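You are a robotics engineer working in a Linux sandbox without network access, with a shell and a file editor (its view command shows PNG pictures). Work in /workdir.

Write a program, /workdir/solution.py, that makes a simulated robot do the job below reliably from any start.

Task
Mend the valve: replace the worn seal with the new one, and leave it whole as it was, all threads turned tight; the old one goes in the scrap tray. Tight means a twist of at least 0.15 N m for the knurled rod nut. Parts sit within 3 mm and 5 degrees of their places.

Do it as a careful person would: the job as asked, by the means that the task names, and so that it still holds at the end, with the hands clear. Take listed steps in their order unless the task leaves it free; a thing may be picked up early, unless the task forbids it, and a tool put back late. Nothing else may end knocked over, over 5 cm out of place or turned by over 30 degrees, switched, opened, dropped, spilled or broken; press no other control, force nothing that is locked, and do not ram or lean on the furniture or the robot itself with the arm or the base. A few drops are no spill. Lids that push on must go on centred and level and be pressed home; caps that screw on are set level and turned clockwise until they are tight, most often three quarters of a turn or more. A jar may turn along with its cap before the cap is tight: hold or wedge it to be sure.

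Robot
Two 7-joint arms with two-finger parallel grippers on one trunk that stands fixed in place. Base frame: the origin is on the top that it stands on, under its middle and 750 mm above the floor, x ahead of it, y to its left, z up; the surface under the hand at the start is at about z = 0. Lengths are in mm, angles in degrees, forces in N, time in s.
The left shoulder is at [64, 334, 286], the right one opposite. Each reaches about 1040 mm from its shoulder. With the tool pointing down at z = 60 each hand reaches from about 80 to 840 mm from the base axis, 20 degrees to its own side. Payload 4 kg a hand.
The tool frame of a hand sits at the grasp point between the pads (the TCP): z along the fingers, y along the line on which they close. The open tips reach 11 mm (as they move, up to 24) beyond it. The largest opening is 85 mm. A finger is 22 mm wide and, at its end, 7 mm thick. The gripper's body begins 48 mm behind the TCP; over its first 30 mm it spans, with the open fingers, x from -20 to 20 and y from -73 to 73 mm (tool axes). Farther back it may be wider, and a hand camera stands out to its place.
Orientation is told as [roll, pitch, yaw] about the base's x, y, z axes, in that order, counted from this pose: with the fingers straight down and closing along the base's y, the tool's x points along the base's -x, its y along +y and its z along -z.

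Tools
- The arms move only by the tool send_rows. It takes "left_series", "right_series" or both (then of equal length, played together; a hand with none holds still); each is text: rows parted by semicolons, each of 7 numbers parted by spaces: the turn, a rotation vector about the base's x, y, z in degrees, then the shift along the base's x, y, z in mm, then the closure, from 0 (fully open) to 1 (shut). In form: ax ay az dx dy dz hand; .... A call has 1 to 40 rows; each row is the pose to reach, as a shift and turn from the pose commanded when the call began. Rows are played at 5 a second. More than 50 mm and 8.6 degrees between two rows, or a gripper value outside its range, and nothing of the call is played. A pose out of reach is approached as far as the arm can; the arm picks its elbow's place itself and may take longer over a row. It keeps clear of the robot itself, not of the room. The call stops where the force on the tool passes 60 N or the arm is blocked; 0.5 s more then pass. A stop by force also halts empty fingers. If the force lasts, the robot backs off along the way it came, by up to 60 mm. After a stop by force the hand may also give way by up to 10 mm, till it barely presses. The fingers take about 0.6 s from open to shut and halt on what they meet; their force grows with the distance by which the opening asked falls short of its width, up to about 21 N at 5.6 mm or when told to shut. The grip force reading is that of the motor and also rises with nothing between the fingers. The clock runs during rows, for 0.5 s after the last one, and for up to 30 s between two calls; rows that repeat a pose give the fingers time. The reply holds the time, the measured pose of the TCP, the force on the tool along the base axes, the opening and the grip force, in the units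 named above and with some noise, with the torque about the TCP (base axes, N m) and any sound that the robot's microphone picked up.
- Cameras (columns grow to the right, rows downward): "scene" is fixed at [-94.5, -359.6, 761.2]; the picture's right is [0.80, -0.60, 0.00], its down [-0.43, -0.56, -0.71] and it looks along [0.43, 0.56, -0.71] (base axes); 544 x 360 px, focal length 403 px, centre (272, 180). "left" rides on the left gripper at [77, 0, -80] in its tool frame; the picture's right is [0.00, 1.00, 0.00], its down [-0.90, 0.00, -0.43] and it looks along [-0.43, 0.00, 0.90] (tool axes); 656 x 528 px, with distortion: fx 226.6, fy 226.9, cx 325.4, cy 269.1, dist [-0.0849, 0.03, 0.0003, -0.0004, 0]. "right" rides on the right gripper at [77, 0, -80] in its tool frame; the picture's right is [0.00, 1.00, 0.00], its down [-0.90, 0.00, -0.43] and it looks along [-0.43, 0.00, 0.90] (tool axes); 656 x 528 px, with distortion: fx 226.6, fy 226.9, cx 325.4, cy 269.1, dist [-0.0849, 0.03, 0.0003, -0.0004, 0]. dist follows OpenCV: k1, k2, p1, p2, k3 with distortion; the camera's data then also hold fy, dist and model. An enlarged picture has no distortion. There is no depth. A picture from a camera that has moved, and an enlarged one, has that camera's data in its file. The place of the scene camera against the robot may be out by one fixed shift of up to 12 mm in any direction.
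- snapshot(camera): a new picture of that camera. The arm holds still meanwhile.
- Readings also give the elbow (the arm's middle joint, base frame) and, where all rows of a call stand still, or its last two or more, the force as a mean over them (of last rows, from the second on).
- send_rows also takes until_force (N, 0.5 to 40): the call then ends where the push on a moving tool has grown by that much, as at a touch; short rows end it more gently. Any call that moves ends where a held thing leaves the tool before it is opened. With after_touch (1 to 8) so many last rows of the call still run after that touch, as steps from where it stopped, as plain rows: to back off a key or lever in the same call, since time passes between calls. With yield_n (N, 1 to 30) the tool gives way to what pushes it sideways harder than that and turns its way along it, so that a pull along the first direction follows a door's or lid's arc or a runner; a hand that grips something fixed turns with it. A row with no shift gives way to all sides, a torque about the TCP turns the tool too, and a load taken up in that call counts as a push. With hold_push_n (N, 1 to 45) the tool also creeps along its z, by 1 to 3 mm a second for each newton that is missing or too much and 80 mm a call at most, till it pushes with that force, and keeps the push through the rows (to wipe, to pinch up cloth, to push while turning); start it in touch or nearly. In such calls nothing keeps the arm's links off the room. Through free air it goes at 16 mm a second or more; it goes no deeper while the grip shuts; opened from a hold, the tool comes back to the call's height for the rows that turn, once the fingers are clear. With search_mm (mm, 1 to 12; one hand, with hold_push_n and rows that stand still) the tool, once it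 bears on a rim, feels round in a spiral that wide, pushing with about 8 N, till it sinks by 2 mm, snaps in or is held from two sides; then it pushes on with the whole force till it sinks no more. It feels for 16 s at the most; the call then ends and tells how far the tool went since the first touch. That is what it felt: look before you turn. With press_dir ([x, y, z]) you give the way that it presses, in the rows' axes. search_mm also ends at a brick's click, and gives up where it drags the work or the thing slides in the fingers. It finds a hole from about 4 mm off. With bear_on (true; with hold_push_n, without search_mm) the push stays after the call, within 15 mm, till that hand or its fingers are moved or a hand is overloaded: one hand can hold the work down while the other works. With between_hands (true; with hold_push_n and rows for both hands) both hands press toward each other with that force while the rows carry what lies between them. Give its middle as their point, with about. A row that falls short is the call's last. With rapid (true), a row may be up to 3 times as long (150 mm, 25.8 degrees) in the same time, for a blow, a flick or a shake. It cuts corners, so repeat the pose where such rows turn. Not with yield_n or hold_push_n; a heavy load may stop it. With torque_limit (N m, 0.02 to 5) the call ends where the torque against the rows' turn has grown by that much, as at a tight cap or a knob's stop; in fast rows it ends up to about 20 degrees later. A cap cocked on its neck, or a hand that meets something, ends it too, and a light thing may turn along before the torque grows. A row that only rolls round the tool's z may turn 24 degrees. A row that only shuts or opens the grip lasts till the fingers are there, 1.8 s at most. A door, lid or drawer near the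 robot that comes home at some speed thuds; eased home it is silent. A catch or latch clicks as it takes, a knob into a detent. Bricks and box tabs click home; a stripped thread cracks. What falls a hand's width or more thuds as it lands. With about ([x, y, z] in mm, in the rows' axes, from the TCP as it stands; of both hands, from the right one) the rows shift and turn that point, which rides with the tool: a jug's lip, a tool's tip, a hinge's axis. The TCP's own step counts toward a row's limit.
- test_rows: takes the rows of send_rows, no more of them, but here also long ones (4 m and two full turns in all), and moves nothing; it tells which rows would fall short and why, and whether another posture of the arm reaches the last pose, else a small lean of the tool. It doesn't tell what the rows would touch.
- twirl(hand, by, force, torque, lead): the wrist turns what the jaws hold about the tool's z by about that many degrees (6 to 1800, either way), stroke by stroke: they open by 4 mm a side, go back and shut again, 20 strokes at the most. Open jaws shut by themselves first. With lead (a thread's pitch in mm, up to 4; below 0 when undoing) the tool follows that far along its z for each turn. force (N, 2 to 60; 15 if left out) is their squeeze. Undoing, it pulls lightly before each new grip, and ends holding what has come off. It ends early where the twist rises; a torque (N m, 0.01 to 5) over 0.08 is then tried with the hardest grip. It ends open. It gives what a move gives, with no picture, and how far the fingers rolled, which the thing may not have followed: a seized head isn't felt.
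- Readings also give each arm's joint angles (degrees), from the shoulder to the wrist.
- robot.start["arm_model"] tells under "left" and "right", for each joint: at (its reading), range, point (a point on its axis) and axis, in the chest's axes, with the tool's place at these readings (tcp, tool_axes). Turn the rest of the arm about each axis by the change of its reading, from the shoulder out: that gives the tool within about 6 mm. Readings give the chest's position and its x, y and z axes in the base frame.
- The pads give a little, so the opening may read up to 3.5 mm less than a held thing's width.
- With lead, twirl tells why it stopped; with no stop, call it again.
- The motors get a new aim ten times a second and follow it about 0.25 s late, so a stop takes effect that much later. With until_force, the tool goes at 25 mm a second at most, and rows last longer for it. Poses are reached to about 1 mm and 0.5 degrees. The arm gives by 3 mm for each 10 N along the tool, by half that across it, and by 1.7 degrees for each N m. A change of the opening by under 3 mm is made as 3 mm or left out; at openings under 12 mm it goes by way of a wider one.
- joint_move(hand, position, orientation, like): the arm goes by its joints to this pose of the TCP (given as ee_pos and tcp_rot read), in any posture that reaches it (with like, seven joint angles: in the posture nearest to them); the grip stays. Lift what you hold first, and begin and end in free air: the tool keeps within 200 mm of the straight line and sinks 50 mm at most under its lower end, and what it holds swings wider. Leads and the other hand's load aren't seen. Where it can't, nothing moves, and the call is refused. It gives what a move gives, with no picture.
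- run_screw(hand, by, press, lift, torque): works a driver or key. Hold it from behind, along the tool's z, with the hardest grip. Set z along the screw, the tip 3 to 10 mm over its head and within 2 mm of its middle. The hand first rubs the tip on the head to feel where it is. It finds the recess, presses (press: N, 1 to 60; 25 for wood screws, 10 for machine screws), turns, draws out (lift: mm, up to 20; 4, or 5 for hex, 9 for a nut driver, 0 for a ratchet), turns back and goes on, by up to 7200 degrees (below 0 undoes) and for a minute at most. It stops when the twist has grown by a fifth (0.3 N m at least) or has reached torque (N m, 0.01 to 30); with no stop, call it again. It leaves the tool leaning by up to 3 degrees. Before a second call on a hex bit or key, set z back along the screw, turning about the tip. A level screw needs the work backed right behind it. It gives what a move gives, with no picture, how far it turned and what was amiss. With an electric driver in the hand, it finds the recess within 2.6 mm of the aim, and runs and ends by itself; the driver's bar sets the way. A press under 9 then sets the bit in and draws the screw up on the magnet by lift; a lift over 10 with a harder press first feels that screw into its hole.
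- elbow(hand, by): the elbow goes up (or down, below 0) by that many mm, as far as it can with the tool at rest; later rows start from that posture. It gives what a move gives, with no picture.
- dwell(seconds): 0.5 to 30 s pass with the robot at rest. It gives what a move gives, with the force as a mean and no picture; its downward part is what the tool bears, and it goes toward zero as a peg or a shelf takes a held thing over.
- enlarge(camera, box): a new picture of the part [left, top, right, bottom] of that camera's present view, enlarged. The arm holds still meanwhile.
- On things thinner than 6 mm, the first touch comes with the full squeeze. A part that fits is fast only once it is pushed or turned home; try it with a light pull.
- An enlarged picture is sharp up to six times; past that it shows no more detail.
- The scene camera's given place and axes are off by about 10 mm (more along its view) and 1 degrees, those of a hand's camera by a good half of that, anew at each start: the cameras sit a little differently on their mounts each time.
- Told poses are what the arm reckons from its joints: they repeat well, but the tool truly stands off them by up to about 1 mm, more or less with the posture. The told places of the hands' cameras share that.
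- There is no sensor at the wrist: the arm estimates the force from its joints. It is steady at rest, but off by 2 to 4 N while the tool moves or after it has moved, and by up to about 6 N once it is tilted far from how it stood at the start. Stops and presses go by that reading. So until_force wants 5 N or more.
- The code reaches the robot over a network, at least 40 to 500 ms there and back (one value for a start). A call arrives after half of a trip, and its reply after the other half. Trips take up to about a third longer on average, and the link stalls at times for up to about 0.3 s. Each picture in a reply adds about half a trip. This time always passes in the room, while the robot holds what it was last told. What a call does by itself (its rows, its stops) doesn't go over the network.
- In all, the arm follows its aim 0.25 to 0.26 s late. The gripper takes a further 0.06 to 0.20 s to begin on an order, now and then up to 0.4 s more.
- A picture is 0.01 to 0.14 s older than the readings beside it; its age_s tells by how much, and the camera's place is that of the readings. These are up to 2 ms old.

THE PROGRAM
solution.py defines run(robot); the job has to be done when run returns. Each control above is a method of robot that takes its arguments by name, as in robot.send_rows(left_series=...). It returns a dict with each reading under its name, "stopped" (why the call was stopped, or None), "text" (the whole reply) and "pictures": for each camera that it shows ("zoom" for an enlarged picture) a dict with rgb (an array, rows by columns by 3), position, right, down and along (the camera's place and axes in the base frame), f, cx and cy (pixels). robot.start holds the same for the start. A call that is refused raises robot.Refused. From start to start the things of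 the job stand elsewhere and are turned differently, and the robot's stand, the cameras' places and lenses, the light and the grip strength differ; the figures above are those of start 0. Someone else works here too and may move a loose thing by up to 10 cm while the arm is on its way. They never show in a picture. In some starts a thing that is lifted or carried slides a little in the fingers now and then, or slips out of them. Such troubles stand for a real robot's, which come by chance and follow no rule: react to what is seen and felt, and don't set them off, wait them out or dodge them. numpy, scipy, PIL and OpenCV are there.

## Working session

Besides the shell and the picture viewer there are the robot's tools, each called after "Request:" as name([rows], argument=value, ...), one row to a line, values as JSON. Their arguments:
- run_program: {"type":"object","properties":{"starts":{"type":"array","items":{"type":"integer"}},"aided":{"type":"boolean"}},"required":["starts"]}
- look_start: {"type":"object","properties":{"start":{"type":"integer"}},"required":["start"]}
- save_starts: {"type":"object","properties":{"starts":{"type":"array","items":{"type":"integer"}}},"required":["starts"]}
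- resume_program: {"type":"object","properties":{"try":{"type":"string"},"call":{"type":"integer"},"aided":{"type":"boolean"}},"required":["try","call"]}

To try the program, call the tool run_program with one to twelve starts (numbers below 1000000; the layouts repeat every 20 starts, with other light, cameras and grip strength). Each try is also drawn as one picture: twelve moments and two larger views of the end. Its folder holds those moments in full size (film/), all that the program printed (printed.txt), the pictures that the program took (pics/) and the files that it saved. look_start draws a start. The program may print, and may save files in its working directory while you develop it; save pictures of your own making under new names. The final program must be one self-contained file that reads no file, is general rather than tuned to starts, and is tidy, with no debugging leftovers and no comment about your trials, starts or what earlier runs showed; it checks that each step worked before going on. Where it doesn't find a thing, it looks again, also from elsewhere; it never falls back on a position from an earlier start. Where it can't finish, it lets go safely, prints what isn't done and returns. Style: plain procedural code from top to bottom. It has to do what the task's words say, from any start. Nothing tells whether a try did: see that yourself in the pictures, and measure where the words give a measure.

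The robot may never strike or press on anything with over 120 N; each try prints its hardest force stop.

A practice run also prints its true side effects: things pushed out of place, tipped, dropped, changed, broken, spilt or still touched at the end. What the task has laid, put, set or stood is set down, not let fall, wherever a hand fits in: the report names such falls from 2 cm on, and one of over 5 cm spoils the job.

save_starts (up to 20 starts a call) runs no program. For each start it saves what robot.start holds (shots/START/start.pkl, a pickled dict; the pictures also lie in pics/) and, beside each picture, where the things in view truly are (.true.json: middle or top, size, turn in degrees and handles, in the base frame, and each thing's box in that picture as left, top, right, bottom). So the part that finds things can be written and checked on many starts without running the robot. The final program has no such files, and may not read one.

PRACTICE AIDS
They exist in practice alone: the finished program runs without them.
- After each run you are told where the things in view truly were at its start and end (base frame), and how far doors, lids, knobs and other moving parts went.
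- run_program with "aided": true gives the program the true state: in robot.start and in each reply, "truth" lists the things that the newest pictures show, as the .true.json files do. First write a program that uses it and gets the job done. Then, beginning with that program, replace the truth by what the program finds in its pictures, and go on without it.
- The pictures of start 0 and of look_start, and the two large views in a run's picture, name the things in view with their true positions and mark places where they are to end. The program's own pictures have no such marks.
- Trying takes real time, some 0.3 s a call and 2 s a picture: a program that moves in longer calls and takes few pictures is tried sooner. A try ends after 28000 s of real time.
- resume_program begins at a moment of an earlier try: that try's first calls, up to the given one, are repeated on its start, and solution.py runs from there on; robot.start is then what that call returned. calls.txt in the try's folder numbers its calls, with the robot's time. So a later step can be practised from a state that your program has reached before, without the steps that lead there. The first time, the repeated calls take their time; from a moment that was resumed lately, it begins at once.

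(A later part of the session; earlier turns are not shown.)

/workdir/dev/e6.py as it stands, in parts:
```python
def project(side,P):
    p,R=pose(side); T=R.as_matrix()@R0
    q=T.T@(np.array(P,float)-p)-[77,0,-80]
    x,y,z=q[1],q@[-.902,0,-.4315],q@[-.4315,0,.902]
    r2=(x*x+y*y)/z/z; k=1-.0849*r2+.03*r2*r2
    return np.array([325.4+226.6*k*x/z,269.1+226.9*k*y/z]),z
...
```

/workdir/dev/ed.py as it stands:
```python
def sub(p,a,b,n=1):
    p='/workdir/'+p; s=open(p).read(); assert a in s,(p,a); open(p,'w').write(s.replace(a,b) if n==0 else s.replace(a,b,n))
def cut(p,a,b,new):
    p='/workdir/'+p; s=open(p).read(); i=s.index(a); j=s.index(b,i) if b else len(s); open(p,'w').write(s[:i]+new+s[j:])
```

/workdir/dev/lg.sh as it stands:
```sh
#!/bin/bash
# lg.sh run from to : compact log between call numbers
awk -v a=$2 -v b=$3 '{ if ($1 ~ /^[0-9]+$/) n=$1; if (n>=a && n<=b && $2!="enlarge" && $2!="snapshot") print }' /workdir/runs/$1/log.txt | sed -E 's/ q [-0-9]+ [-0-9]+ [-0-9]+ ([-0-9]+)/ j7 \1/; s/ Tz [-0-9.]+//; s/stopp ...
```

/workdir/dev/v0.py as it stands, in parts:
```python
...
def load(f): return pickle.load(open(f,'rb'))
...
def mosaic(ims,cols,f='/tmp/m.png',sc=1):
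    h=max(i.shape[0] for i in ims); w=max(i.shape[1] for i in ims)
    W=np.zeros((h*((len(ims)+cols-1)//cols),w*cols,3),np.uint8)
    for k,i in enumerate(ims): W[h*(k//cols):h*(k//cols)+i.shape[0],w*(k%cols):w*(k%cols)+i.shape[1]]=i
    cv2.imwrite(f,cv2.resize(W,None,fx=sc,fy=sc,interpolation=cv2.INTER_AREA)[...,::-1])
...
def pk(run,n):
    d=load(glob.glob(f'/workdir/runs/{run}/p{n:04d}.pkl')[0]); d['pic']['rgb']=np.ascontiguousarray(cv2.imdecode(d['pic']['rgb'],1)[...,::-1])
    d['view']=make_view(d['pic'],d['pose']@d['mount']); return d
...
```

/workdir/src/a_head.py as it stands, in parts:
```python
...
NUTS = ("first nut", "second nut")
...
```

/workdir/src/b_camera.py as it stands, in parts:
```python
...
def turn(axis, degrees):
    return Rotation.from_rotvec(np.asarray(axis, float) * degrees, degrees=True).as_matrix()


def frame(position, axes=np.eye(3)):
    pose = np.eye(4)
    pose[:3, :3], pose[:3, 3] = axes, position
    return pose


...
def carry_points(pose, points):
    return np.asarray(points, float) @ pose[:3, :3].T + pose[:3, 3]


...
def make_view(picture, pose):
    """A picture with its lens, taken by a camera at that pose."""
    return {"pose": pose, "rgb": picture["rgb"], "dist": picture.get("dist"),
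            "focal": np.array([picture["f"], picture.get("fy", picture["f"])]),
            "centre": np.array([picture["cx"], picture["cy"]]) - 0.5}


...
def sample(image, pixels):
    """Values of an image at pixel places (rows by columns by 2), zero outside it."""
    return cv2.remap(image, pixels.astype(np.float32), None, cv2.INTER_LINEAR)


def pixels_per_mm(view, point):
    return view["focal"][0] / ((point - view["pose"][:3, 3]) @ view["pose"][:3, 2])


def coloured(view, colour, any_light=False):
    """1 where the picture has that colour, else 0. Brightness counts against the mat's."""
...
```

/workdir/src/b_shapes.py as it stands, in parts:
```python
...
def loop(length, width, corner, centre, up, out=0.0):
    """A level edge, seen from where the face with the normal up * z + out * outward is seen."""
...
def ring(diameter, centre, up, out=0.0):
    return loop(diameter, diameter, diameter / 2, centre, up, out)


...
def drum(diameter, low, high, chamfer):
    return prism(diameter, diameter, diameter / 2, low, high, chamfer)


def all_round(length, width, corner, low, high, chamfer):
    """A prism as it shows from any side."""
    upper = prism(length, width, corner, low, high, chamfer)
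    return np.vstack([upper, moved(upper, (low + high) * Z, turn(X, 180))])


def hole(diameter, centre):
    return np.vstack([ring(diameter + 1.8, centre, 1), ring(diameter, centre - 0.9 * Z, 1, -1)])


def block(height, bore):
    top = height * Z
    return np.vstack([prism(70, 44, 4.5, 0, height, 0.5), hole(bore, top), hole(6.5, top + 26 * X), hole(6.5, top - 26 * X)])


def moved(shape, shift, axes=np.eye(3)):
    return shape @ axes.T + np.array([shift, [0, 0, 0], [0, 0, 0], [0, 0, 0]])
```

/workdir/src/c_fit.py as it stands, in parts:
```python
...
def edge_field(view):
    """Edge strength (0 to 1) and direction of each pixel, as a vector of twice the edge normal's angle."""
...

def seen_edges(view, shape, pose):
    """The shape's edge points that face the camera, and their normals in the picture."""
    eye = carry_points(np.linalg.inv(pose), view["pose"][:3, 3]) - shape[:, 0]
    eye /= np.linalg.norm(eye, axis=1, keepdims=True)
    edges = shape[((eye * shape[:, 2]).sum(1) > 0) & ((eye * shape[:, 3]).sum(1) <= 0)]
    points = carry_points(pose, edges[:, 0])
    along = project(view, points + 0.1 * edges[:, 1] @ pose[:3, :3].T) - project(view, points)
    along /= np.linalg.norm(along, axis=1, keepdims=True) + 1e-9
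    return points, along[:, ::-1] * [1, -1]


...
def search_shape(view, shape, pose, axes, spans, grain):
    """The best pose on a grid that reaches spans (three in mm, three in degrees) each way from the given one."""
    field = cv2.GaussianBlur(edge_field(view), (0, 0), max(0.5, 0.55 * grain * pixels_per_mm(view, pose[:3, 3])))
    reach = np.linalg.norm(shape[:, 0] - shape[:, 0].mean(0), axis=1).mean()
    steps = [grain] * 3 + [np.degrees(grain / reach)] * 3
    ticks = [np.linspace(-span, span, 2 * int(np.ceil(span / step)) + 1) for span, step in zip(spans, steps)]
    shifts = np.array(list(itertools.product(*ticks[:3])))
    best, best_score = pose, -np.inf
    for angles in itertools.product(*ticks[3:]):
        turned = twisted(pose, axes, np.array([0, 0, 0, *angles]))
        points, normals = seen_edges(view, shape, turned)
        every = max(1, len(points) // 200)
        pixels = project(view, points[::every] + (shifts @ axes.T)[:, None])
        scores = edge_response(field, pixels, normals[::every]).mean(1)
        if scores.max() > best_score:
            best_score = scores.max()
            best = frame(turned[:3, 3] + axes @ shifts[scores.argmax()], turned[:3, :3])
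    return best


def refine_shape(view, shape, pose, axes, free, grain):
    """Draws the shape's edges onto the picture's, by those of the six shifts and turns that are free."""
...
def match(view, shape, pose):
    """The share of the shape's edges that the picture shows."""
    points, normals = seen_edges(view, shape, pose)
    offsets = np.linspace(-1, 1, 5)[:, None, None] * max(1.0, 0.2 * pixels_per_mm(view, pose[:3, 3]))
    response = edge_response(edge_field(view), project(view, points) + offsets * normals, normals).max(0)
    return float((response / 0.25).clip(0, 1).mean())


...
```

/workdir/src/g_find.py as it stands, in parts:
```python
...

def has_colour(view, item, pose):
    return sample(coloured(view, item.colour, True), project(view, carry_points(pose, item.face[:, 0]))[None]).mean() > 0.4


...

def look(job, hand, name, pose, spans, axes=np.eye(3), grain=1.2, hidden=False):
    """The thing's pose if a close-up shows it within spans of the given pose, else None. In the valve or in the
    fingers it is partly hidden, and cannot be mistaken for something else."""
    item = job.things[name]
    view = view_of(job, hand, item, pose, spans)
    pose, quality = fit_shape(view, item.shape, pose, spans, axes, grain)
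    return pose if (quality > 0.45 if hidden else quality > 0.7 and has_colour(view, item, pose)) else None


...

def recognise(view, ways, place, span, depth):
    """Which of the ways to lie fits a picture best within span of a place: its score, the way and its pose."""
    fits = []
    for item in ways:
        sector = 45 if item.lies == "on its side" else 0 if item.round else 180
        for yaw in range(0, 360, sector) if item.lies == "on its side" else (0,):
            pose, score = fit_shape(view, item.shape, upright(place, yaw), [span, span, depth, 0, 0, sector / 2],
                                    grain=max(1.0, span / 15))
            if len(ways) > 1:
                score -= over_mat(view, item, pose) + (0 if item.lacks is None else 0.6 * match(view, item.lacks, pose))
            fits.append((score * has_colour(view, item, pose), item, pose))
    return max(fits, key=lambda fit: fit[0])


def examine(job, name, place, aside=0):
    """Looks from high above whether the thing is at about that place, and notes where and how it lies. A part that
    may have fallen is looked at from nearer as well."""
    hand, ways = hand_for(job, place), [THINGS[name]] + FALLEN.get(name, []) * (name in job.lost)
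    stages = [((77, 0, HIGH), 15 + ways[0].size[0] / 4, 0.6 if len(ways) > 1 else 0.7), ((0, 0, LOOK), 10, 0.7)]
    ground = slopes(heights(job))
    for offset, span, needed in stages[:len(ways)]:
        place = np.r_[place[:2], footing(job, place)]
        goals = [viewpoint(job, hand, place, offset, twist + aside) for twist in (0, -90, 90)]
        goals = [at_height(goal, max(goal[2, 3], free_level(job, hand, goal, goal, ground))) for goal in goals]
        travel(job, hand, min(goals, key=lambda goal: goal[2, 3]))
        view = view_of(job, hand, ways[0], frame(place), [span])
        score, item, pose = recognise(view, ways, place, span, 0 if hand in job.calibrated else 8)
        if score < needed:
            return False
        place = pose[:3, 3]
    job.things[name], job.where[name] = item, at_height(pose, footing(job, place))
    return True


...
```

```bash
cd /workdir; cat > dev/lg2.sh <<'E'
#!/bin/bash
/workdir/dev/lg.sh $1 $2 $3 ${4:-140} | grep -v "^  fit\|>> \(free_hands\|recover\|examine\|stand_up\)" | sed -E 's/STOP([0-9]+): the force.*/STOP\1/'
E
chmod +x dev/lg2.sh; dev/lg2.sh 018_start9 358 408; echo; dev/lg2.sh 018_start8 866 900
```

```text
358 l t770 | 240.8 -40.2 399.9 | -0.2 0.0 115.9 F 0.0 -0.6 0.1 w 0.0 26.6 j7 -8
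360 l t773 | 240.6 -40.1 400.0 | -0.1 0.0 -154.0 F -0.5 -0.2 0.2 w 0.0 26.2 j7 -94
362 l t778 | 318.4 -55.7 399.9 | 0.0 0.3 34.0 F -0.7 0.3 0.0 w 0.0 27.0 j7 74
364 l t781 | 249.7 -91.1 399.7 | 0.1 -0.1 24.3 F 0.8 1.1 0.2 w 0.0 26.3 j7 73
365 l t783 | 250.0 -91.6 150.4 | 0.1 -0.1 24.3 F -1.2 1.9 0.6 w 0.0 26.7 j7 62
  seen True on its side [([246.0, -87.0, 11.0], -129.0, 116)]
## FOUND piston ('on its side', '164 60')
>> take_off piston
>> pick left second nut
367 l t786 | 250.0 -91.5 150.7 | 0.1 -0.1 24.3 F -1.2 1.9 0.5 w 38.1 0.1 j7 62
>> pull_clear left second nut
368 l t788 | 250.0 -91.5 150.7 | 0.1 -0.1 24.3 F -1.2 2.0 0.6 w 38.1 0.1 j7 62
369 l t792 | 285.6 116.1 150.4 | 0.0 -0.3 155.6 F -0.2 0.3 -0.6 w 38.1 0.1 j7 -25
370 l t793 | 285.6 116.2 50.7 | 0.0 -0.3 155.5 F 0.2 0.4 1.6 w 38.1 0.1 j7 -32
371 l until_=8 t795 | 285.9 116.0 28.0 | -0.1 -0.3 155.5 F -0.3 0.3 -0.1 w 38.1 0.0 j7 -33
372 l t796 | 285.9 116.0 28.1 | 0.2 0.2 155.5 F -0.3 0.4 -0.4 w 22.4 32.5 j7 -33
373 l t798 | 285.8 115.7 58.4 | 0.2 0.2 155.5 F -0.1 -0.7 -1.6 w 22.4 33.0 j7 -31
374 l t798 | 290.0 119.5 58.2 | 0.2 0.2 156.0 F -0.5 -0.6 -0.3 w 22.4 33.3 j7 -31
375 l until_=6 t802 | 290.9 120.2 27.5 | 0.1 0.2 156.0 F -0.2 0.0 2.0 w 22.4 32.7 j7 -32 STOP12
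376 l t803 | 290.9 120.2 27.5 | 0.1 0.2 156.0 F 0.1 -0.3 1.4 w 43.2 0.0 j7 -32
!! MISHAP the second nut lay in a tight spot
377 l t804 | 290.9 120.2 27.5 | 0.1 0.2 156.0 F 0.0 -0.1 1.3 w 51.3 0.1 j7 -32
378 l t807 | 290.6 120.5 400.3 | 0.2 0.2 156.0 F -0.2 0.6 -0.3 w 51.3 0.2 j7 -18
379 r t808 | 369.9 -500.6 400.1 | 0.0 -0.3 151.2 F 1.5 2.0 -0.2 w 85.3 0.0 j7 1
380 l t809 | 290.8 120.4 400.3 | 0.2 0.2 156.0 F -0.2 0.5 -0.4 w 51.3 0.1 j7 -18
381 join l t812 | 369.5 500.5 399.7 | 0.2 0.0 -151.2 F 0.2 -0.8 -0.6 w 51.3 0.0 j7 1
>> find second nut
382 l t818 | 289.8 120.4 400.1 | 0.0 0.1 47.4 F -0.7 0.1 -0.4 w 51.3 0.1 j7 90
384 l t821 | 290.2 119.7 399.8 | -0.2 -0.1 137.8 F 0.8 0.2 0.2 w 51.3 0.1 j7 -0
386 l t824 | 290.4 120.0 399.5 | 0.0 0.0 -132.1 F -0.4 0.3 0.8 w 51.3 0.1 j7 -90
388 l t828 | 263.6 145.2 400.1 | 0.0 0.1 137.9 F 0.1 -0.5 0.0 w 51.3 0.1 j7 4
390 l t832 | 288.6 119.0 400.3 | 0.0 0.0 47.4 F -1.3 1.0 -0.5 w 51.3 0.0 j7 90
391 l t834 | 288.6 120.0 149.5 | 0.1 0.0 47.5 F -0.3 0.4 0.6 w 51.3 0.0 j7 81
  seen True on its side [([288.0, 122.0, 11.0], -160.0, 90), ([281.0, 49.0, 7.0], 111.0, 0)]
## FOUND second nut ('on its side', '-47 100')
>> pick left second nut
393 l t837 | 288.8 119.9 149.8 | 0.0 0.0 47.5 F -0.3 0.3 0.4 w 38.1 0.1 j7 81
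>> pull_clear left second nut
394 l t838 | 288.8 119.9 149.8 | 0.0 0.0 47.5 F -0.4 0.4 0.4 w 38.1 0.1 j7 81
395 l t842 | 289.4 119.1 149.6 | -0.1 -0.2 154.8 F 0.1 1.3 -0.4 w 38.1 0.1 j7 -17
396 l t843 | 289.7 118.9 47.7 | 0.1 0.0 154.8 F 0.5 0.8 0.7 w 38.1 0.1 j7 -18
397 l until_=8 t845 | 289.9 118.8 28.2 | 0.1 0.0 154.8 F 1.4 -0.3 0.5 w 38.1 0.0 j7 -18
398 l t846 | 289.7 118.9 28.1 | 0.1 0.0 154.8 F 1.4 -0.4 0.6 w 22.4 32.3 j7 -18
399 l t847 | 289.3 119.5 58.2 | 0.1 0.0 154.8 F -0.7 0.1 -1.1 w 22.4 32.9 j7 -18
400 l t848 | 290.3 120.0 58.0 | 0.1 0.0 154.8 F -1.1 0.1 -0.8 w 22.4 32.8 j7 -17
401 l until_=6 t851 | 289.8 120.8 27.8 | 0.1 0.0 154.8 F 0.7 0.2 1.0 w 22.4 32.9 j7 -17 STOP12
402 l t852 | 289.8 120.8 27.8 | 0.1 0.0 154.8 F 0.9 0.0 0.5 w 43.2 0.1 j7 -17
!! MISHAP the second nut lay in a tight spot
403 l t854 | 289.8 120.8 27.8 | 0.1 0.0 154.8 F 0.9 0.0 0.5 w 51.3 0.1 j7 -17
404 l t857 | 289.5 120.7 400.3 | 0.1 0.0 154.7 F 0.9 0.1 0.3 w 51.3 0.0 j7 -17
405 r t858 | 369.9 -500.6 400.1 | 0.0 -0.3 151.2 F 1.3 1.8 -0.2 w 85.3 0.0 j7 1
406 l t859 | 289.8 120.6 400.2 | 0.1 0.0 154.7 F 1.0 -0.2 0.4 w 51.3 0.1 j7 -17
407 join l t863 | 370.0 500.1 399.8 | 0.0 -0.2 -151.2 F 0.2 -0.2 -0.8 w 51.3 0.0 j7 0
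>> find second nut
408 l t868 | 289.8 120.4 399.8 | 0.1 -0.2 47.6 F -0.5 1.4 0.1 w 51.3 0.0 j7 90

866 l t1823 | 358.7 14.2 150.0 | -0.1 -0.1 43.3 F 0.3 1.4 -0.9 w 38.0 0.1 j7 71
>> pull_clear left first nut
867 l t1825 | 358.7 14.2 150.0 | -0.1 -0.1 43.3 F 0.2 1.5 -1.0 w 32.0 0.1 j7 71
868 l t1828 | 355.5 27.0 150.3 | 0.1 30.0 105.3 F 1.1 0.5 -1.5 w 32.0 0.0 j7 55
869 l t1830 | 355.2 27.2 68.3 | 0.2 30.0 105.2 F 1.6 0.0 -1.4 w 32.0 0.0 j7 57
870 l until_=8 t1833 | 354.9 26.7 26.2 | 0.1 30.0 105.2 F 0.3 -0.3 -0.1 w 32.0 0.0 j7 58 STOP13
871 l t1835 | 355.0 26.9 26.7 | 0.0 30.0 105.2 F 2.0 1.1 1.3 w 22.0 26.5 j7 58
872 l t1836 | 354.9 26.5 56.1 | 0.2 30.0 105.2 F 0.5 -0.4 -3.4 w 22.0 26.7 j7 56
873 l t1837 | 356.6 41.0 56.5 | 0.2 30.0 105.3 F 1.2 0.5 -0.3 w 22.0 27.0 j7 57
874 l until_=6 t1840 | 356.9 41.5 26.7 | 0.1 30.0 105.3 F 1.1 -0.1 0.3 w 22.0 26.8 j7 58 STOP12
875 l t1842 | 356.9 41.4 26.6 | 0.1 30.0 105.2 F 1.0 0.3 -0.1 w 37.6 0.2 j7 58
!! MISHAP the first nut lay in a tight spot
876 l t1843 | 356.9 41.4 26.6 | 0.1 30.0 105.2 F 1.1 0.3 -0.1 w 45.5 0.0 j7 58
877 l t1845 | 356.6 41.3 199.9 | 0.1 29.9 105.2 F 2.1 0.7 -1.7 w 45.5 0.1 j7 52
878 l t1847 | 357.1 41.2 400.8 | 0.0 0.2 105.2 F 0.0 1.2 -2.1 w 45.5 0.1 j7 21
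879 r t1848 | 370.4 -500.1 400.2 | 0.0 0.0 151.3 F 2.6 -0.2 0.2 w 85.1 0.0 j7 1
880 l t1849 | 357.1 41.3 400.4 | 0.0 0.1 105.2 F -0.1 1.2 -2.1 w 45.5 0.1 j7 21
881 join l t1852 | 370.2 500.1 400.4 | 0.2 -0.2 -151.1 F -0.3 0.3 -1.8 w 45.5 0.1 j7 0
>> find first nut
882 l t1858 | 360.0 29.7 399.7 | 0.3 -0.1 44.9 F 0.9 2.0 -2.1 w 45.5 0.0 j7 78
884 l t1861 | 360.1 30.2 400.6 | -0.3 0.0 134.9 F 0.2 1.4 -1.2 w 45.5 0.2 j7 -6
886 l t1865 | 360.2 30.2 400.3 | 0.1 -0.2 -135.1 F -0.5 2.1 -2.2 w 45.5 0.0 j7 -92
887 l t1866 | 360.2 30.2 400.2 | 0.0 -0.2 -135.2 F -0.5 2.1 -2.2 w 45.5 0.0 j7 -92
889 l t1869 | 305.2 82.5 400.2 | -0.1 0.5 135.0 F 1.7 0.5 -1.4 w 45.5 0.1 j7 -2
891 l t1872 | 360.3 28.7 399.7 | 0.0 0.0 135.0 F 1.4 1.2 -2.3 w 45.5 0.0 j7 -5
892 l t1874 | 360.7 29.3 149.7 | 0.0 0.1 135.1 F 0.2 1.1 -0.6 w 45.5 0.1 j7 -11
  seen True upside down []
## FOUND first nut ('upside down', '-59 119')
>> pick left first nut
894 l t1877 | 360.8 29.2 150.0 | 0.0 0.1 135.1 F 0.2 1.0 -0.6 w 38.3 0.1 j7 -11
>> pull_clear left first nut
895 l t1878 | 360.8 29.3 150.1 | 0.0 0.1 135.1 F 0.2 1.1 -0.6 w 31.7 0.1 j7 -11
896 l t1881 | 356.4 41.0 149.7 | -0.1 30.0 104.8 F 0.1 0.1 -0.5 w 31.7 0.0 j7 34
897 l t1882 | 356.1 41.9 49.0 | 0.0 30.0 104.9 F 0.2 1.2 -0.3 w 31.7 0.0 j7 36
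898 l until_=8 t1884 | 356.8 41.0 26.1 | -0.1 30.1 104.8 F 0.2 1.2 4.3 w 31.7 0.0 j7 38
899 l t1886 | 356.6 41.2 26.7 | -0.1 30.0 104.8 F -2.4 1.1 4.4 w 22.0 22.4 j7 38
900 l t1887 | 357.0 41.8 54.0 | -0.1 29.9 105.0 F 0.5 0.3 -3.0 w 22.0 22.5 j7 36
```

```bash
cd /workdir; cat > /tmp/a.py <<'P'
exec(open('/workdir/dev/v0.py').read())
import re
ims=[]
for s in (7,8,12,13,18,9):
    L=open(f'/workdir/runs/018_start{s}/log.txt').read().split('\n'); n=0; k=0
    for i,l in enumerate(L):
        if l[:1].isdigit(): n=int(l.split()[0])
        if l.startswith('## UNFOUND') and (s,k)!=(18,1) and (s,k)!=(8,1):
            ns=[int(x.split()[0]) for x in L[i:i+20] if 'enlarge' in x][:3]; k+=1
            T=[t for m in ns for t in pk(f'018_start{s}',m)['truth'] if l.split()[-1] in t[0]]
            print(s,l,ns,sorted(set((tuple(t[1]),t[2],t[3]) for t in T)))
            for m in (ns[0],ns[2]): ims.append(pk(f'018_start{s}',m)['view']['rgb'][90:440,150:500])
        elif l.startswith('## UNFOUND'): k+=1
mosaic(ims,4,sc=0.9)
P
python3 /tmp/a.py
```

```text
7 ## UNFOUND first nut [384, 386, 388] [((141.0, 11.0, 11.0), 148.0, 156), ((280.0, 20.0, 7.0), -71.0, 0)]
7 ## UNFOUND piston [477, 479, 482] [((200.0, 67.0, 85.0), -99.0, 57)]
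8 ## UNFOUND piston [377, 379, 381] [((229.0, -21.0, 89.0), -83.0, 0)]
12 ## UNFOUND piston [517, 519, 521] [((242.0, 20.0, 88.0), -93.0, 5)]
13 ## UNFOUND piston [550, 552, 555] [((255.0, -35.0, 89.0), -85.0, 0)]
18 ## UNFOUND cover [590, 592, 594] [((189.0, 66.0, 108.0), -84.0, 0)]
9 ## UNFOUND first nut [1143, 1146, 1148] [((239.0, 46.0, 10.0), 126.0, 32), ((259.0, 38.0, 12.0), -73.0, 69)]
```

View /tmp/m.png

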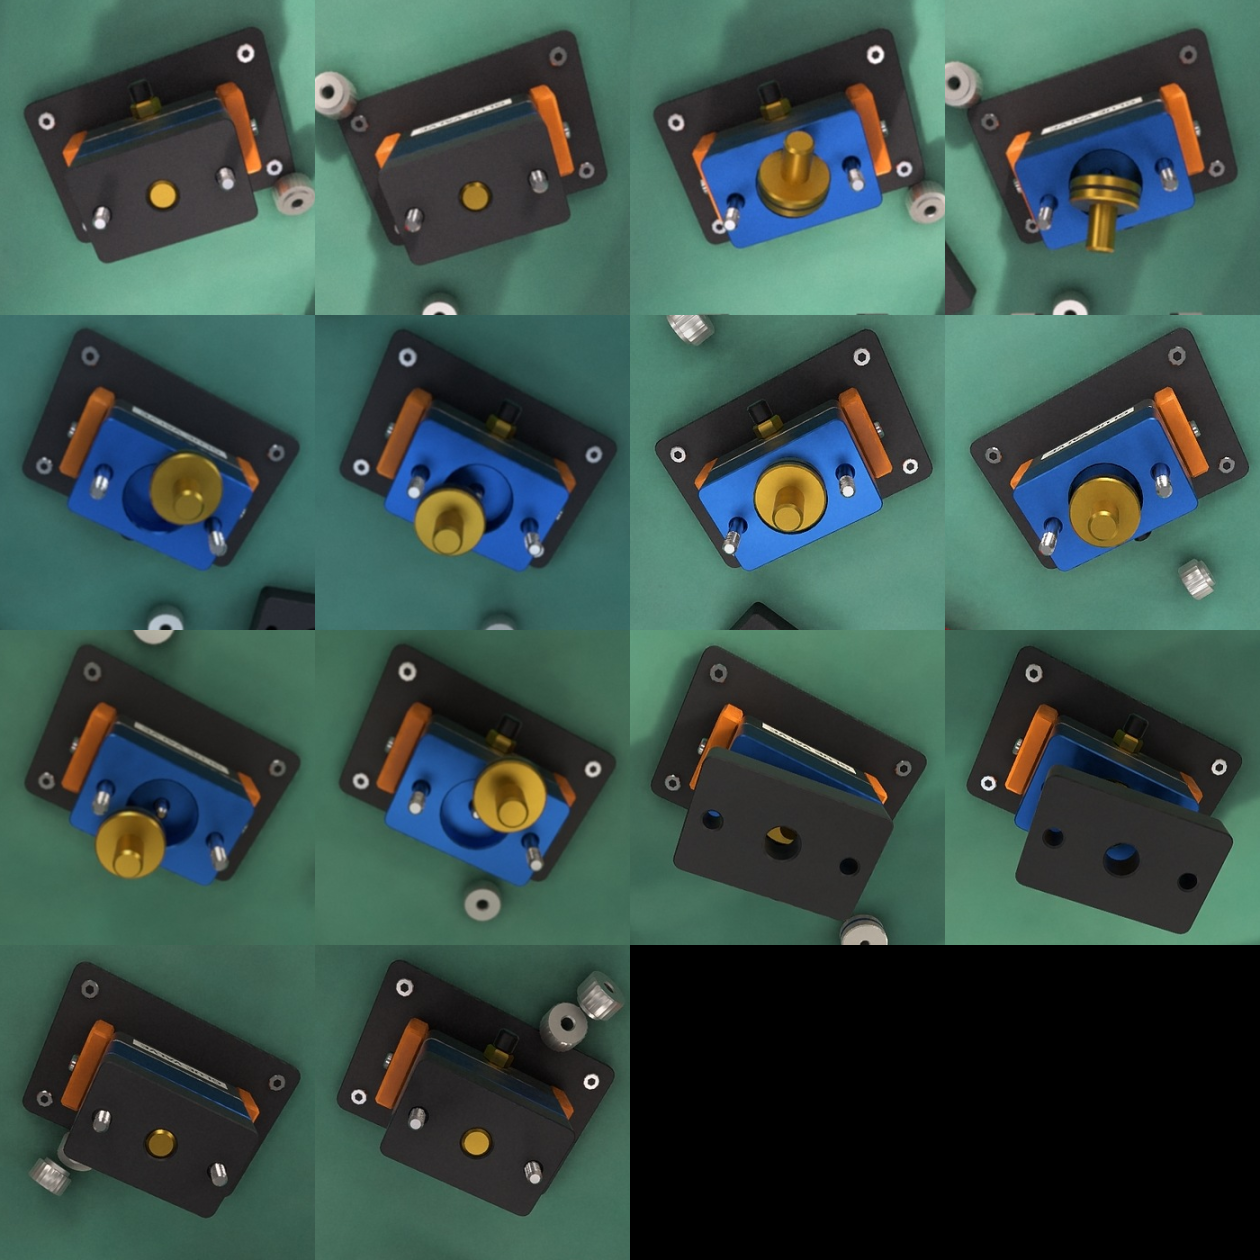

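```bash
cd /workdir; for f in runs/01[2-8]*/log.txt; do awk -v f=$f '/^>> take_hold/{name=$4" "$5; t0=t; p0=pos} /^[0-9]+ send/{ match($0,/ t[0-9]+ \| [-0-9. ]+\|/); s=substr($0,RSTART,RLENGTH); split(s,a," "); t=substr(a[1],2); pos=a[3]" "a[4]" "a[5]; if ($0 ~ /left the tool/) { match($0,/in row [0-9]+/); print substr(f,6,12), $1, name, "grip t"t0, "at", p0, "| stop t"t, "at", pos, substr($0,RSTART,RLENGTH), ($0 ~ /until_/ ? "feel":"") } }' $f; done; grep -h "has slid\|not sit right" runs/*/log.txt | sort | uniq -c
```

```text
012_start0/l 258 barrel  grip t563 at 240.5 72.3 77.8 | stop t572 at 240.4 310.3 151.0 in row 11 
013_start0/l 207 second nut grip t470 at 241.0 97.8 127.6 | stop t476 at 161.4 15.6 146.0 in row 23 
013_start5/l 240 barrel  grip t574 at 240.1 121.8 78.6 | stop t578 at 240.3 122.5 132.4 in row 15 feel
014_start0/l 251 cover  grip t564 at 240.8 71.8 102.1 | stop t566 at 240.8 72.2 134.6 in row 10 feel
014_start2/l 278 piston  grip t751 at 380.8 12.9 103.3 | stop t754 at 380.9 12.8 122.5 in row 6 feel
017_start1/l 136 first nut grip t303 at 239.6 45.9 127.2 | stop t309 at 240.2 179.4 75.2 in row 4 
017_start1/l 312 piston  grip t675 at 370.4 229.9 40.1 | stop t677 at 369.3 230.4 159.0 in row 5 
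017_start2/l 292 barrel  grip t776 at 440.9 -150.4 32.2 | stop t780 at 440.4 -151.0 151.9 in row 5 
017_start2/l 318 barrel  grip t844 at 402.3 -166.5 46.0 | stop t848 at 402.2 -166.3 171.2 in row 5 
018_start11/ 322 first nut grip t728 at 240.5 -38.2 27.1 | stop t740 at 239.7 -39.4 145.9 in row 21 
018_start11/ 391 cover  grip t874 at 240.2 71.5 100.8 | stop t878 at 240.5 71.1 144.3 in row 12 feel
018_start13/ 938 barrel  grip t1934 at 109.8 -119.8 32.3 | stop t2198 at 369.9 499.6 400.3 in row 2 
018_start14/ 1129 new seal grip t1994 at 273.5 -304.6 30.6 | stop t2538 at 88.6 -96.2 182.1 in row 25 feel
018_start7/l 705 second nut grip t1435 at 360.0 -290.8 27.5 | stop t1451 at 270.0 48.3 146.1 in row 25 
```

```bash
cd /workdir; cat > /tmp/a.py <<'P'
import re,glob,numpy as np
for f in sorted(glob.glob('/workdir/runs/018*/log.txt')):
    L=open(f).read().split('\n'); out=[]
    for i,l in enumerate(L):
        if l.startswith('>> tip_over'):
            rel=None
            for j in range(i,min(i+200,len(L))):
                if 'until_=8' in L[j] and rel is None: rel=np.array(L[j].split('|')[1].split(),float); n=L[j].split()[0]
                if 'MISHAP' in L[j]: break
                if 'seen True' in L[j] and rel is not None:
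                    T=eval(L[j][L[j].index('['):]); d=min(np.hypot(*(np.array(t[0][:2])-rel[:2])) for t in T) if T else -1
                    out.append('%s %s %s z%.0f d%.0f'%(n,l.split()[2][0],L[j].split()[2:4][0],rel[2],d)); break
    print(f[18:26],' | '.join(out))
P
python3 /tmp/a.py; python3 - <<'P'
import pickle
d=pickle.load(open('/workdir/shots/0/start.pkl','rb')) if __import__('os').path.exists('/workdir/shots/0/start.pkl') else None
print(d and d['arm_model']['left']['range'])
P
```

```text
start11/ 250 l upright z23 d10 | 351 l upright z23 d2 | 483 l on z23 d14 | 568 l on z22 d14 | 857 l upright z39 d8
start12/ 
start13/ 245 l on z23 d14
start14/ 921 l upright z26 d12
start18/ 289 l on z23 d13
start7/l 276 r upright z23 d9 | 555 r on z22 d15 | 619 r upright z25 d6
start8/l 251 l upright z22 d8
start9/l 836 l upright z25 d12 | 1021 l upright z30 d22
[[-175.0, 175.0], [-126.0, 126.0], [-175.0, 175.0], [2.0, 145.0], [-175.0, 175.0], [-117.0, 117.0], [-175.0, 175.0]]
```

```bash
cd /workdir; for x in "11 236 268" "7 262 296" "8 236 270" "13 228 292"; do set -- $x; echo "== $1"; dev/lg2.sh 018_start$1 $2 $3 130 | grep "seen\|look\|>> [tp]\|until_=8\|MISHAP\|grip" | cut -c1-130; done
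```

```text
== 11
  seen True upside down []
>> take_off second nut
>> pick left first nut
  look first nut OK 
242 l until_=8 t580 | 253.1 -15.4 27.0 | 0.0 -0.1 90.0 F 0.2 -0.3 2.0 w 38.1 0.1 j7 3
>> take_hold left first nut
  look first nut OK [([356.0, 138.0, 7.0], -125.0, 180), ([253.0, -15.0, 7.0], -18.0, 180)]
  grip 0.18 -0.10 -25.73 y-90.0 t0.1
>> tip_over left
250 l until_=8 t596 | 360.7 329.5 22.6 | 0.5 68.2 120.4 F 0.2 1.1 4.0 w 22.1 28.9 j7 153
  seen True upright [([356.0, 138.0, 7.0], -125.0, 180), ([361.0, 339.0, 7.0], 36.0, 0)]
>> pick left first nut
  look first nut OK [([356.0, 138.0, 7.0], -125.0, 180), ([361.0, 339.0, 7.0], 36.0, 0)]
== 7
  look first nut OK [([280.0, 20.0, 7.0], -71.0, 0), ([211.0, 190.0, 7.0], -23.0, 180)]
267 r until_=8 t601 | 211.1 190.2 27.3 | -0.1 0.0 -89.9 F -0.5 1.0 1.4 w 38.4 0.1 j7 -10
>> take_hold right first nut
  look first nut OK [([280.0, 20.0, 7.0], -71.0, 0), ([211.0, 190.0, 7.0], -23.0, 180)]
  grip -0.24 0.05 -27.16 y89.9 t0.1
>> tip_over right
276 r until_=8 t618 | 349.9 -269.6 22.7 | -0.1 68.1 -108.6 F -2.0 -3.1 0.7 w 22.1 35.6 j7 141
  seen True upright [([280.0, 20.0, 7.0], -71.0, 0), ([344.0, -277.0, 7.0], 12.0, 0)]
>> pick right first nut
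== 8
  seen True upside down [([150.0, -89.0, 7.0], -73.0, 0), ([326.0, 63.0, 7.0], -130.0, 180)]
>> pick left first nut
  look first nut OK [([150.0, -89.0, 7.0], -73.0, 0), ([326.0, 63.0, 7.0], -130.0, 180)]
243 l until_=8 t557 | 326.4 62.8 26.9 | -0.1 0.0 -179.8 F 0.5 -0.3 -0.8 w 37.6 0.1 j7 -50
>> take_hold left first nut
  look first nut OK [([150.0, -89.0, 7.0], -73.0, 0), ([326.0, 64.0, 7.0], -129.0, 180)]
  grip 0.15 -0.03 -26.10 y179.8 t0.1
>> tip_over left
251 l until_=8 t573 | 240.0 89.8 22.3 | -0.1 67.9 66.9 F 1.6 -1.1 -1.1 w 22.0 27.1 j7 152
  seen True upright [([150.0, -89.0, 7.0], -73.0, 0), ([243.0, 97.0, 7.0], 175.0, 0)]
>> pick left first nut
  look first nut OK [([150.0, -89.0, 7.0], -73.0, 0), ([243.0, 97.0, 7.0], 175.0, 0)]
== 13
  seen True upright []
>> take_off second nut
>> pick left first nut
  look first nut OK 
236 l until_=8 t535 | 388.9 -75.3 26.6 | -0.1 0.1 14.9 F -1.3 -1.6 0.6 w 38.1 0.1 j7 73
>> take_hold left first nut
  look first nut OK [([174.0, -65.0, 7.0], -25.0, 0), ([389.0, -75.0, 7.0], 150.0, 180)]
  grip 0.14 0.09 -26.26 y-14.8 t0.1
>> tip_over left
245 l until_=8 t553 | 359.6 339.8 23.0 | 0.3 67.8 122.5 F -1.0 0.8 -3.6 w 21.9 23.3 j7 117
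  seen True on its side [([174.0, -65.0, 7.0], -25.0, 0), ([370.0, 330.0, 11.0], -149.0, 90)]
>> pick left first nut
>> pull_clear left first nut
267 l until_=8 t597 | 372.3 327.6 27.9 | 0.0 -0.1 -44.7 F 0.4 -0.7 -0.8 w 34.8 0.0 j7 -146
!! MISHAP the first nut lay in a tight spot
  seen True on its side [([174.0, -65.0, 7.0], -25.0, 0), ([354.0, 341.0, 11.0], -149.0, 90)]
>> pick left first nut
>> pull_clear left first nut
```

```bash
cd /workdir; cp -r src src_018
cat > src/d_things.py <<'P'
# ---------------------------------------------------------------- the things

def thing(shape, colour, size, face):
    """shape: its edges as it stands; face: edge points on top of it that show its colour."""
    return SimpleNamespace(shape=shape, colour=colour, size=np.array(size, float), face=face[:, 0], seat=None,
                           round=size[0] == size[1])


def part(shape, colour, size, face, seat, pinch, grasp, middle, below=None, lacks=None):
    """A thing that comes off the valve. seat: its place there; pinch: its width in the fingers; grasp: the TCP's
    height over its underside; middle: the height of its bulk's middle; below: its shape upside down, if that is
    another; lacks: an edge that would only show if it were the other way up. Its solid has its edges from all sides."""
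    item = thing(shape, colour, size, face)
    item.seat, item.pinch, item.grasp, item.middle, item.either_way = seat, pinch, grasp, middle, below is None
    under = moved(shape if below is None else below, size[2] * Z, turn(X, 180))
    item.solid = moved(np.vstack([shape, under]), -middle * Z)
    item.lacks = None if lacks is None else moved(lacks, -middle * Z)
    return item


NUT = np.vstack([drum(21.8, 2.5, 14, 0.3), hole(6.3, 14 * Z)])
NUT_BELOW = np.vstack([drum(21.8, 0, 11.5, 0.3), ring(15.7, 14 * Z, 1), ring(16, 13.8 * Z, 1, 1), hole(6.3, 14 * Z)])
NUT_TOP = np.vstack([ring(20.6, 14 * Z, 1), hole(6.3, 14 * Z)])
SEAL = np.vstack([drum(28, 0, 14, 0.7), hole(5.2, 14 * Z)])
PISTON = np.vstack([drum(30, 0, 9.7, 0.9), drum(12, 9.7, 29, 0.9)])
PISTON_BELOW = np.vstack([drum(30, 19.3, 29, 0.9), hole(5.3, 29 * Z)])
VALVE = np.vstack([moved(NUT_TOP, [26, 0, 90]), moved(NUT_TOP, [-26, 0, 90]), ring(10.2, 90 * Z, 1),
                   loop(69.5, 43.5, 4, 90 * Z, 1)])
THINGS = {
    "valve": thing(VALVE, "dark", (124, 80, 104), loop(30, 32, 8, 90 * Z, 1)),
    "tray": thing(loop(128, 102, 2, 40 * Z, 1), "red", (128, 102, 40), loop(90, 64, 8, 40 * Z, 1)),
    **{name: part(NUT, "white", (22, 22, 14), ring(15, 14 * Z, 1), (x, 0, 90), pinch=22, grasp=27, middle=8,
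                  below=NUT_BELOW, lacks=ring(15.7, 14 * Z, 1))
       for name, x in zip(NUTS, (26, -26))},
    "cover": part(block(16, 12.6), "dark", (70, 44, 16), loop(40, 32, 8, 16 * Z, 1), (0, 0, 74),
                  pinch=44, grasp=27, middle=8),
    "piston": part(PISTON, "brass", (30, 30, 29), ring(6, 29 * Z, 1), (0, 0, 61),
                   pinch=12, grasp=40, middle=5, below=PISTON_BELOW),
    "barrel": part(block(28, 30.5), "blue", (70, 44, 28), loop(40, 38, 8, 28 * Z, 1), (0, 0, 46),
                   pinch=44, grasp=32, middle=14, below=block(28, 28.5), lacks=ring(32.3, 0 * Z, -1)),
    **{name: part(SEAL, colour, (28, 28, 14), ring(18, 14 * Z, 1), (0, 0, 42), pinch=28, grasp=30, middle=7)
       for name, colour in (("worn seal", "brown"), ("new seal", "white"))},
}
P
cat > /tmp/e.py <<'P'
exec(open('/workdir/dev/ed.py').read())
cut('src/b_shapes.py','def all_round(','def hole(','')
cut('src/g_find.py','def has_colour(','def look(','''def has_colour(view, colour, points):
    return sample(coloured(view, colour, True), project(view, points)[None]).mean() > 0.4


''')
sub('src/g_find.py','has_colour(view, item, pose)) else None','has_colour(view, item.colour, carry_points(pose, item.face))) else None')
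cut('src/g_find.py','def recognise(','def examine(','''def on_bare_mat(view, points):
    """The share of points that the picture shows on bare mat, whose tint is the same in light and shade."""
    if "bare" not in view:
        light = np.log(cv2.GaussianBlur(view["rgb"].astype(np.float32), (0, 0), 1.1) + 8.0)
        tint = light[..., 1] - light[..., 0]
        usual = np.median(np.append(tint[coloured(view, "mat") > 0], 0.5))
        view["bare"] = (np.abs(tint - usual) < 0.12 * usual).astype(np.float32)
    return sample(view["bare"], project(view, points)[None]).mean()


def likeness(view, item, pose):
    """How well a part's solid at a pose accounts for a picture: by its edges, its colour and no mat inside it."""
    rims = item.solid[item.solid[:, 2, :2].any(1) & ~item.solid[:, 3].any(1)]
    if not has_colour(view, item.colour, carry_points(pose, 0.7 * rims[:, 0])):
        return 0.0
    score = match(view, item.solid, pose) - on_bare_mat(view, carry_points(pose, rims[:, 0] - rims[:, 2]))
    if item.lacks is not None and item.lacks[0, 2] @ pose[2, :3] > 0.75:
        score -= 0.6 * match(view, item.lacks, pose)
    return score


def recognise(view, item, place, span):
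    """The pose of a part's solid that fits a picture best, however it lies within span of a place, and its likeness."""
    fits, grain = [], max(1.5, span / 8)
    for tilt, spin, yaw in itertools.product(TILTS, (0,) if item.round else (0, 90), (0, 90, 180, 270)):
        level = tilt % 180 == 0
        if (item.either_way and tilt > 90) or (level and spin + yaw > (0 if item.round else 90)):
            continue
        axes = turn(Z, yaw) @ turn(Y, tilt) @ turn(Z, spin)
        pose = frame(place - (item.solid[:, 0] @ axes[2]).min() * Z, axes)
        pose = search_shape(view, item.solid, pose, np.eye(3), [span, span, 0, 0, 0, 0 if level and item.round else 45], grain)
        pose = refine_shape(view, item.solid, pose, np.eye(3), range(6), grain)
        fits.append((pose, likeness(view, item, pose)))
    return max(fits, key=lambda fit: fit[1])


''')
sub('src/a_head.py','CELL = ','TILTS = (0, 30, 60, 90, 115, 150, 180)     # from which a fallen part\'s pose is sought\nCELL = ')
sub('src/c_fit.py','''    field = cv2.GaussianBlur(edge_field(view), (0, 0), max(0.5, 0.55 * grain * pixels_per_mm(view, pose[:3, 3])))
''','''    field = blurred_field(view, round(max(0.5, 0.55 * grain * pixels_per_mm(view, pose[:3, 3])), 1))
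''')
sub('src/c_fit.py','def seen_edges(','''def blurred_field(view, blur):
    if blur not in view:
        view[blur] = cv2.GaussianBlur(edge_field(view), (0, 0), blur)
    return view[blur]


def seen_edges(''')
P
python3 /tmp/e.py
cat > dev/mkset.py <<'P'
exec(open('/workdir/dev/v0.py').read())
NM={'knurled rod nut':'first nut','end cover':'cover','brass piston':'piston','air barrel':'barrel','worn seal':'worn seal','new seal':'new seal'}
S=[]; seen=set()
for f in sorted(glob.glob('/workdir/runs/01[4568]_start*/p*.pkl')):
    d=load(f); run=f.split('/')[-2]; n=int(f[-8:-4])
    if d['pic'].get('dist') is not None or d['held'] or n<85 or 'valve' not in d['where']: continue
    v=make_view(d['pic'],d['pose']@d['mount'])
    for name,c,yaw,tilt in d['truth']:
        if name not in NM: continue
        it=THINGS[NM[name]]; c=np.array(c,float); rel=carry_points(np.linalg.inv(d['where']['valve']),c)
        if np.hypot(abs(rel[0])-abs(it.seat[0]),rel[1])<2 and c[2]<it.seat[2]+it.size[2]/2+9: continue
        px=project(v,c); s=pixels_per_mm(v,c); r=(it.size.max()/2+3)*s
        key=(run,name,tuple(c.round()),tilt,v['pose'][2,3]>400)
        if r<px[0]<656-r and r<px[1]<528-r and np.hypot(*(px-[328,264]))<35*s and s>1.8 and key not in seen:
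            seen.add(key); S.append((run,n,NM[name],tilt,c,round(v['pose'][2,3])))
for n in (326,329): S.append(('017_start1',n,'piston',115,np.array([409,230.5,10]),0))
for n in (308,311): S.append(('017_start2',n,'barrel',90,np.array([402,-166,22.]),0))
pickle.dump(S,open('/workdir/dev/set.pkl','wb'))
import collections; print(len(S),sorted(collections.Counter((s[2],int(round(s[3]/10)*10),s[4][2]>40) for s in S).items()))
P
python3 dev/mkset.py
```

```text
298 [(('barrel', 0, np.False_), 12), (('barrel', 10, np.False_), 2), (('barrel', 90, np.False_), 2), (('barrel', 180, np.False_), 6), (('cover', 0, np.False_), 18), (('cover', 0, np.True_), 2), (('cover', 90, np.False_), 6), (('cover', 180, np.False_), 3), (('first nut', 0, np.False_), 65), (('first nut', 0, np.True_), 1), (('first nut', 30, np.False_), 2), (('first nut', 70, np.False_), 2), (('first nut', 90, np.False_), 76), (('first nut', 160, np.False_), 2), (('first nut', 180, np.False_), 27), (('new seal', 0, np.False_), 18), (('new seal', 90, np.False_), 6), (('new seal', 180, np.False_), 2), (('piston', 0, np.False_), 16), (('piston', 0, np.True_), 6), (('piston', 10, np.False_), 2), (('piston', 60, np.True_), 2), (('piston', 120, np.False_), 10), (('worn seal', 0, np.False_), 8), (('worn seal', 180, np.False_), 2)]
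```

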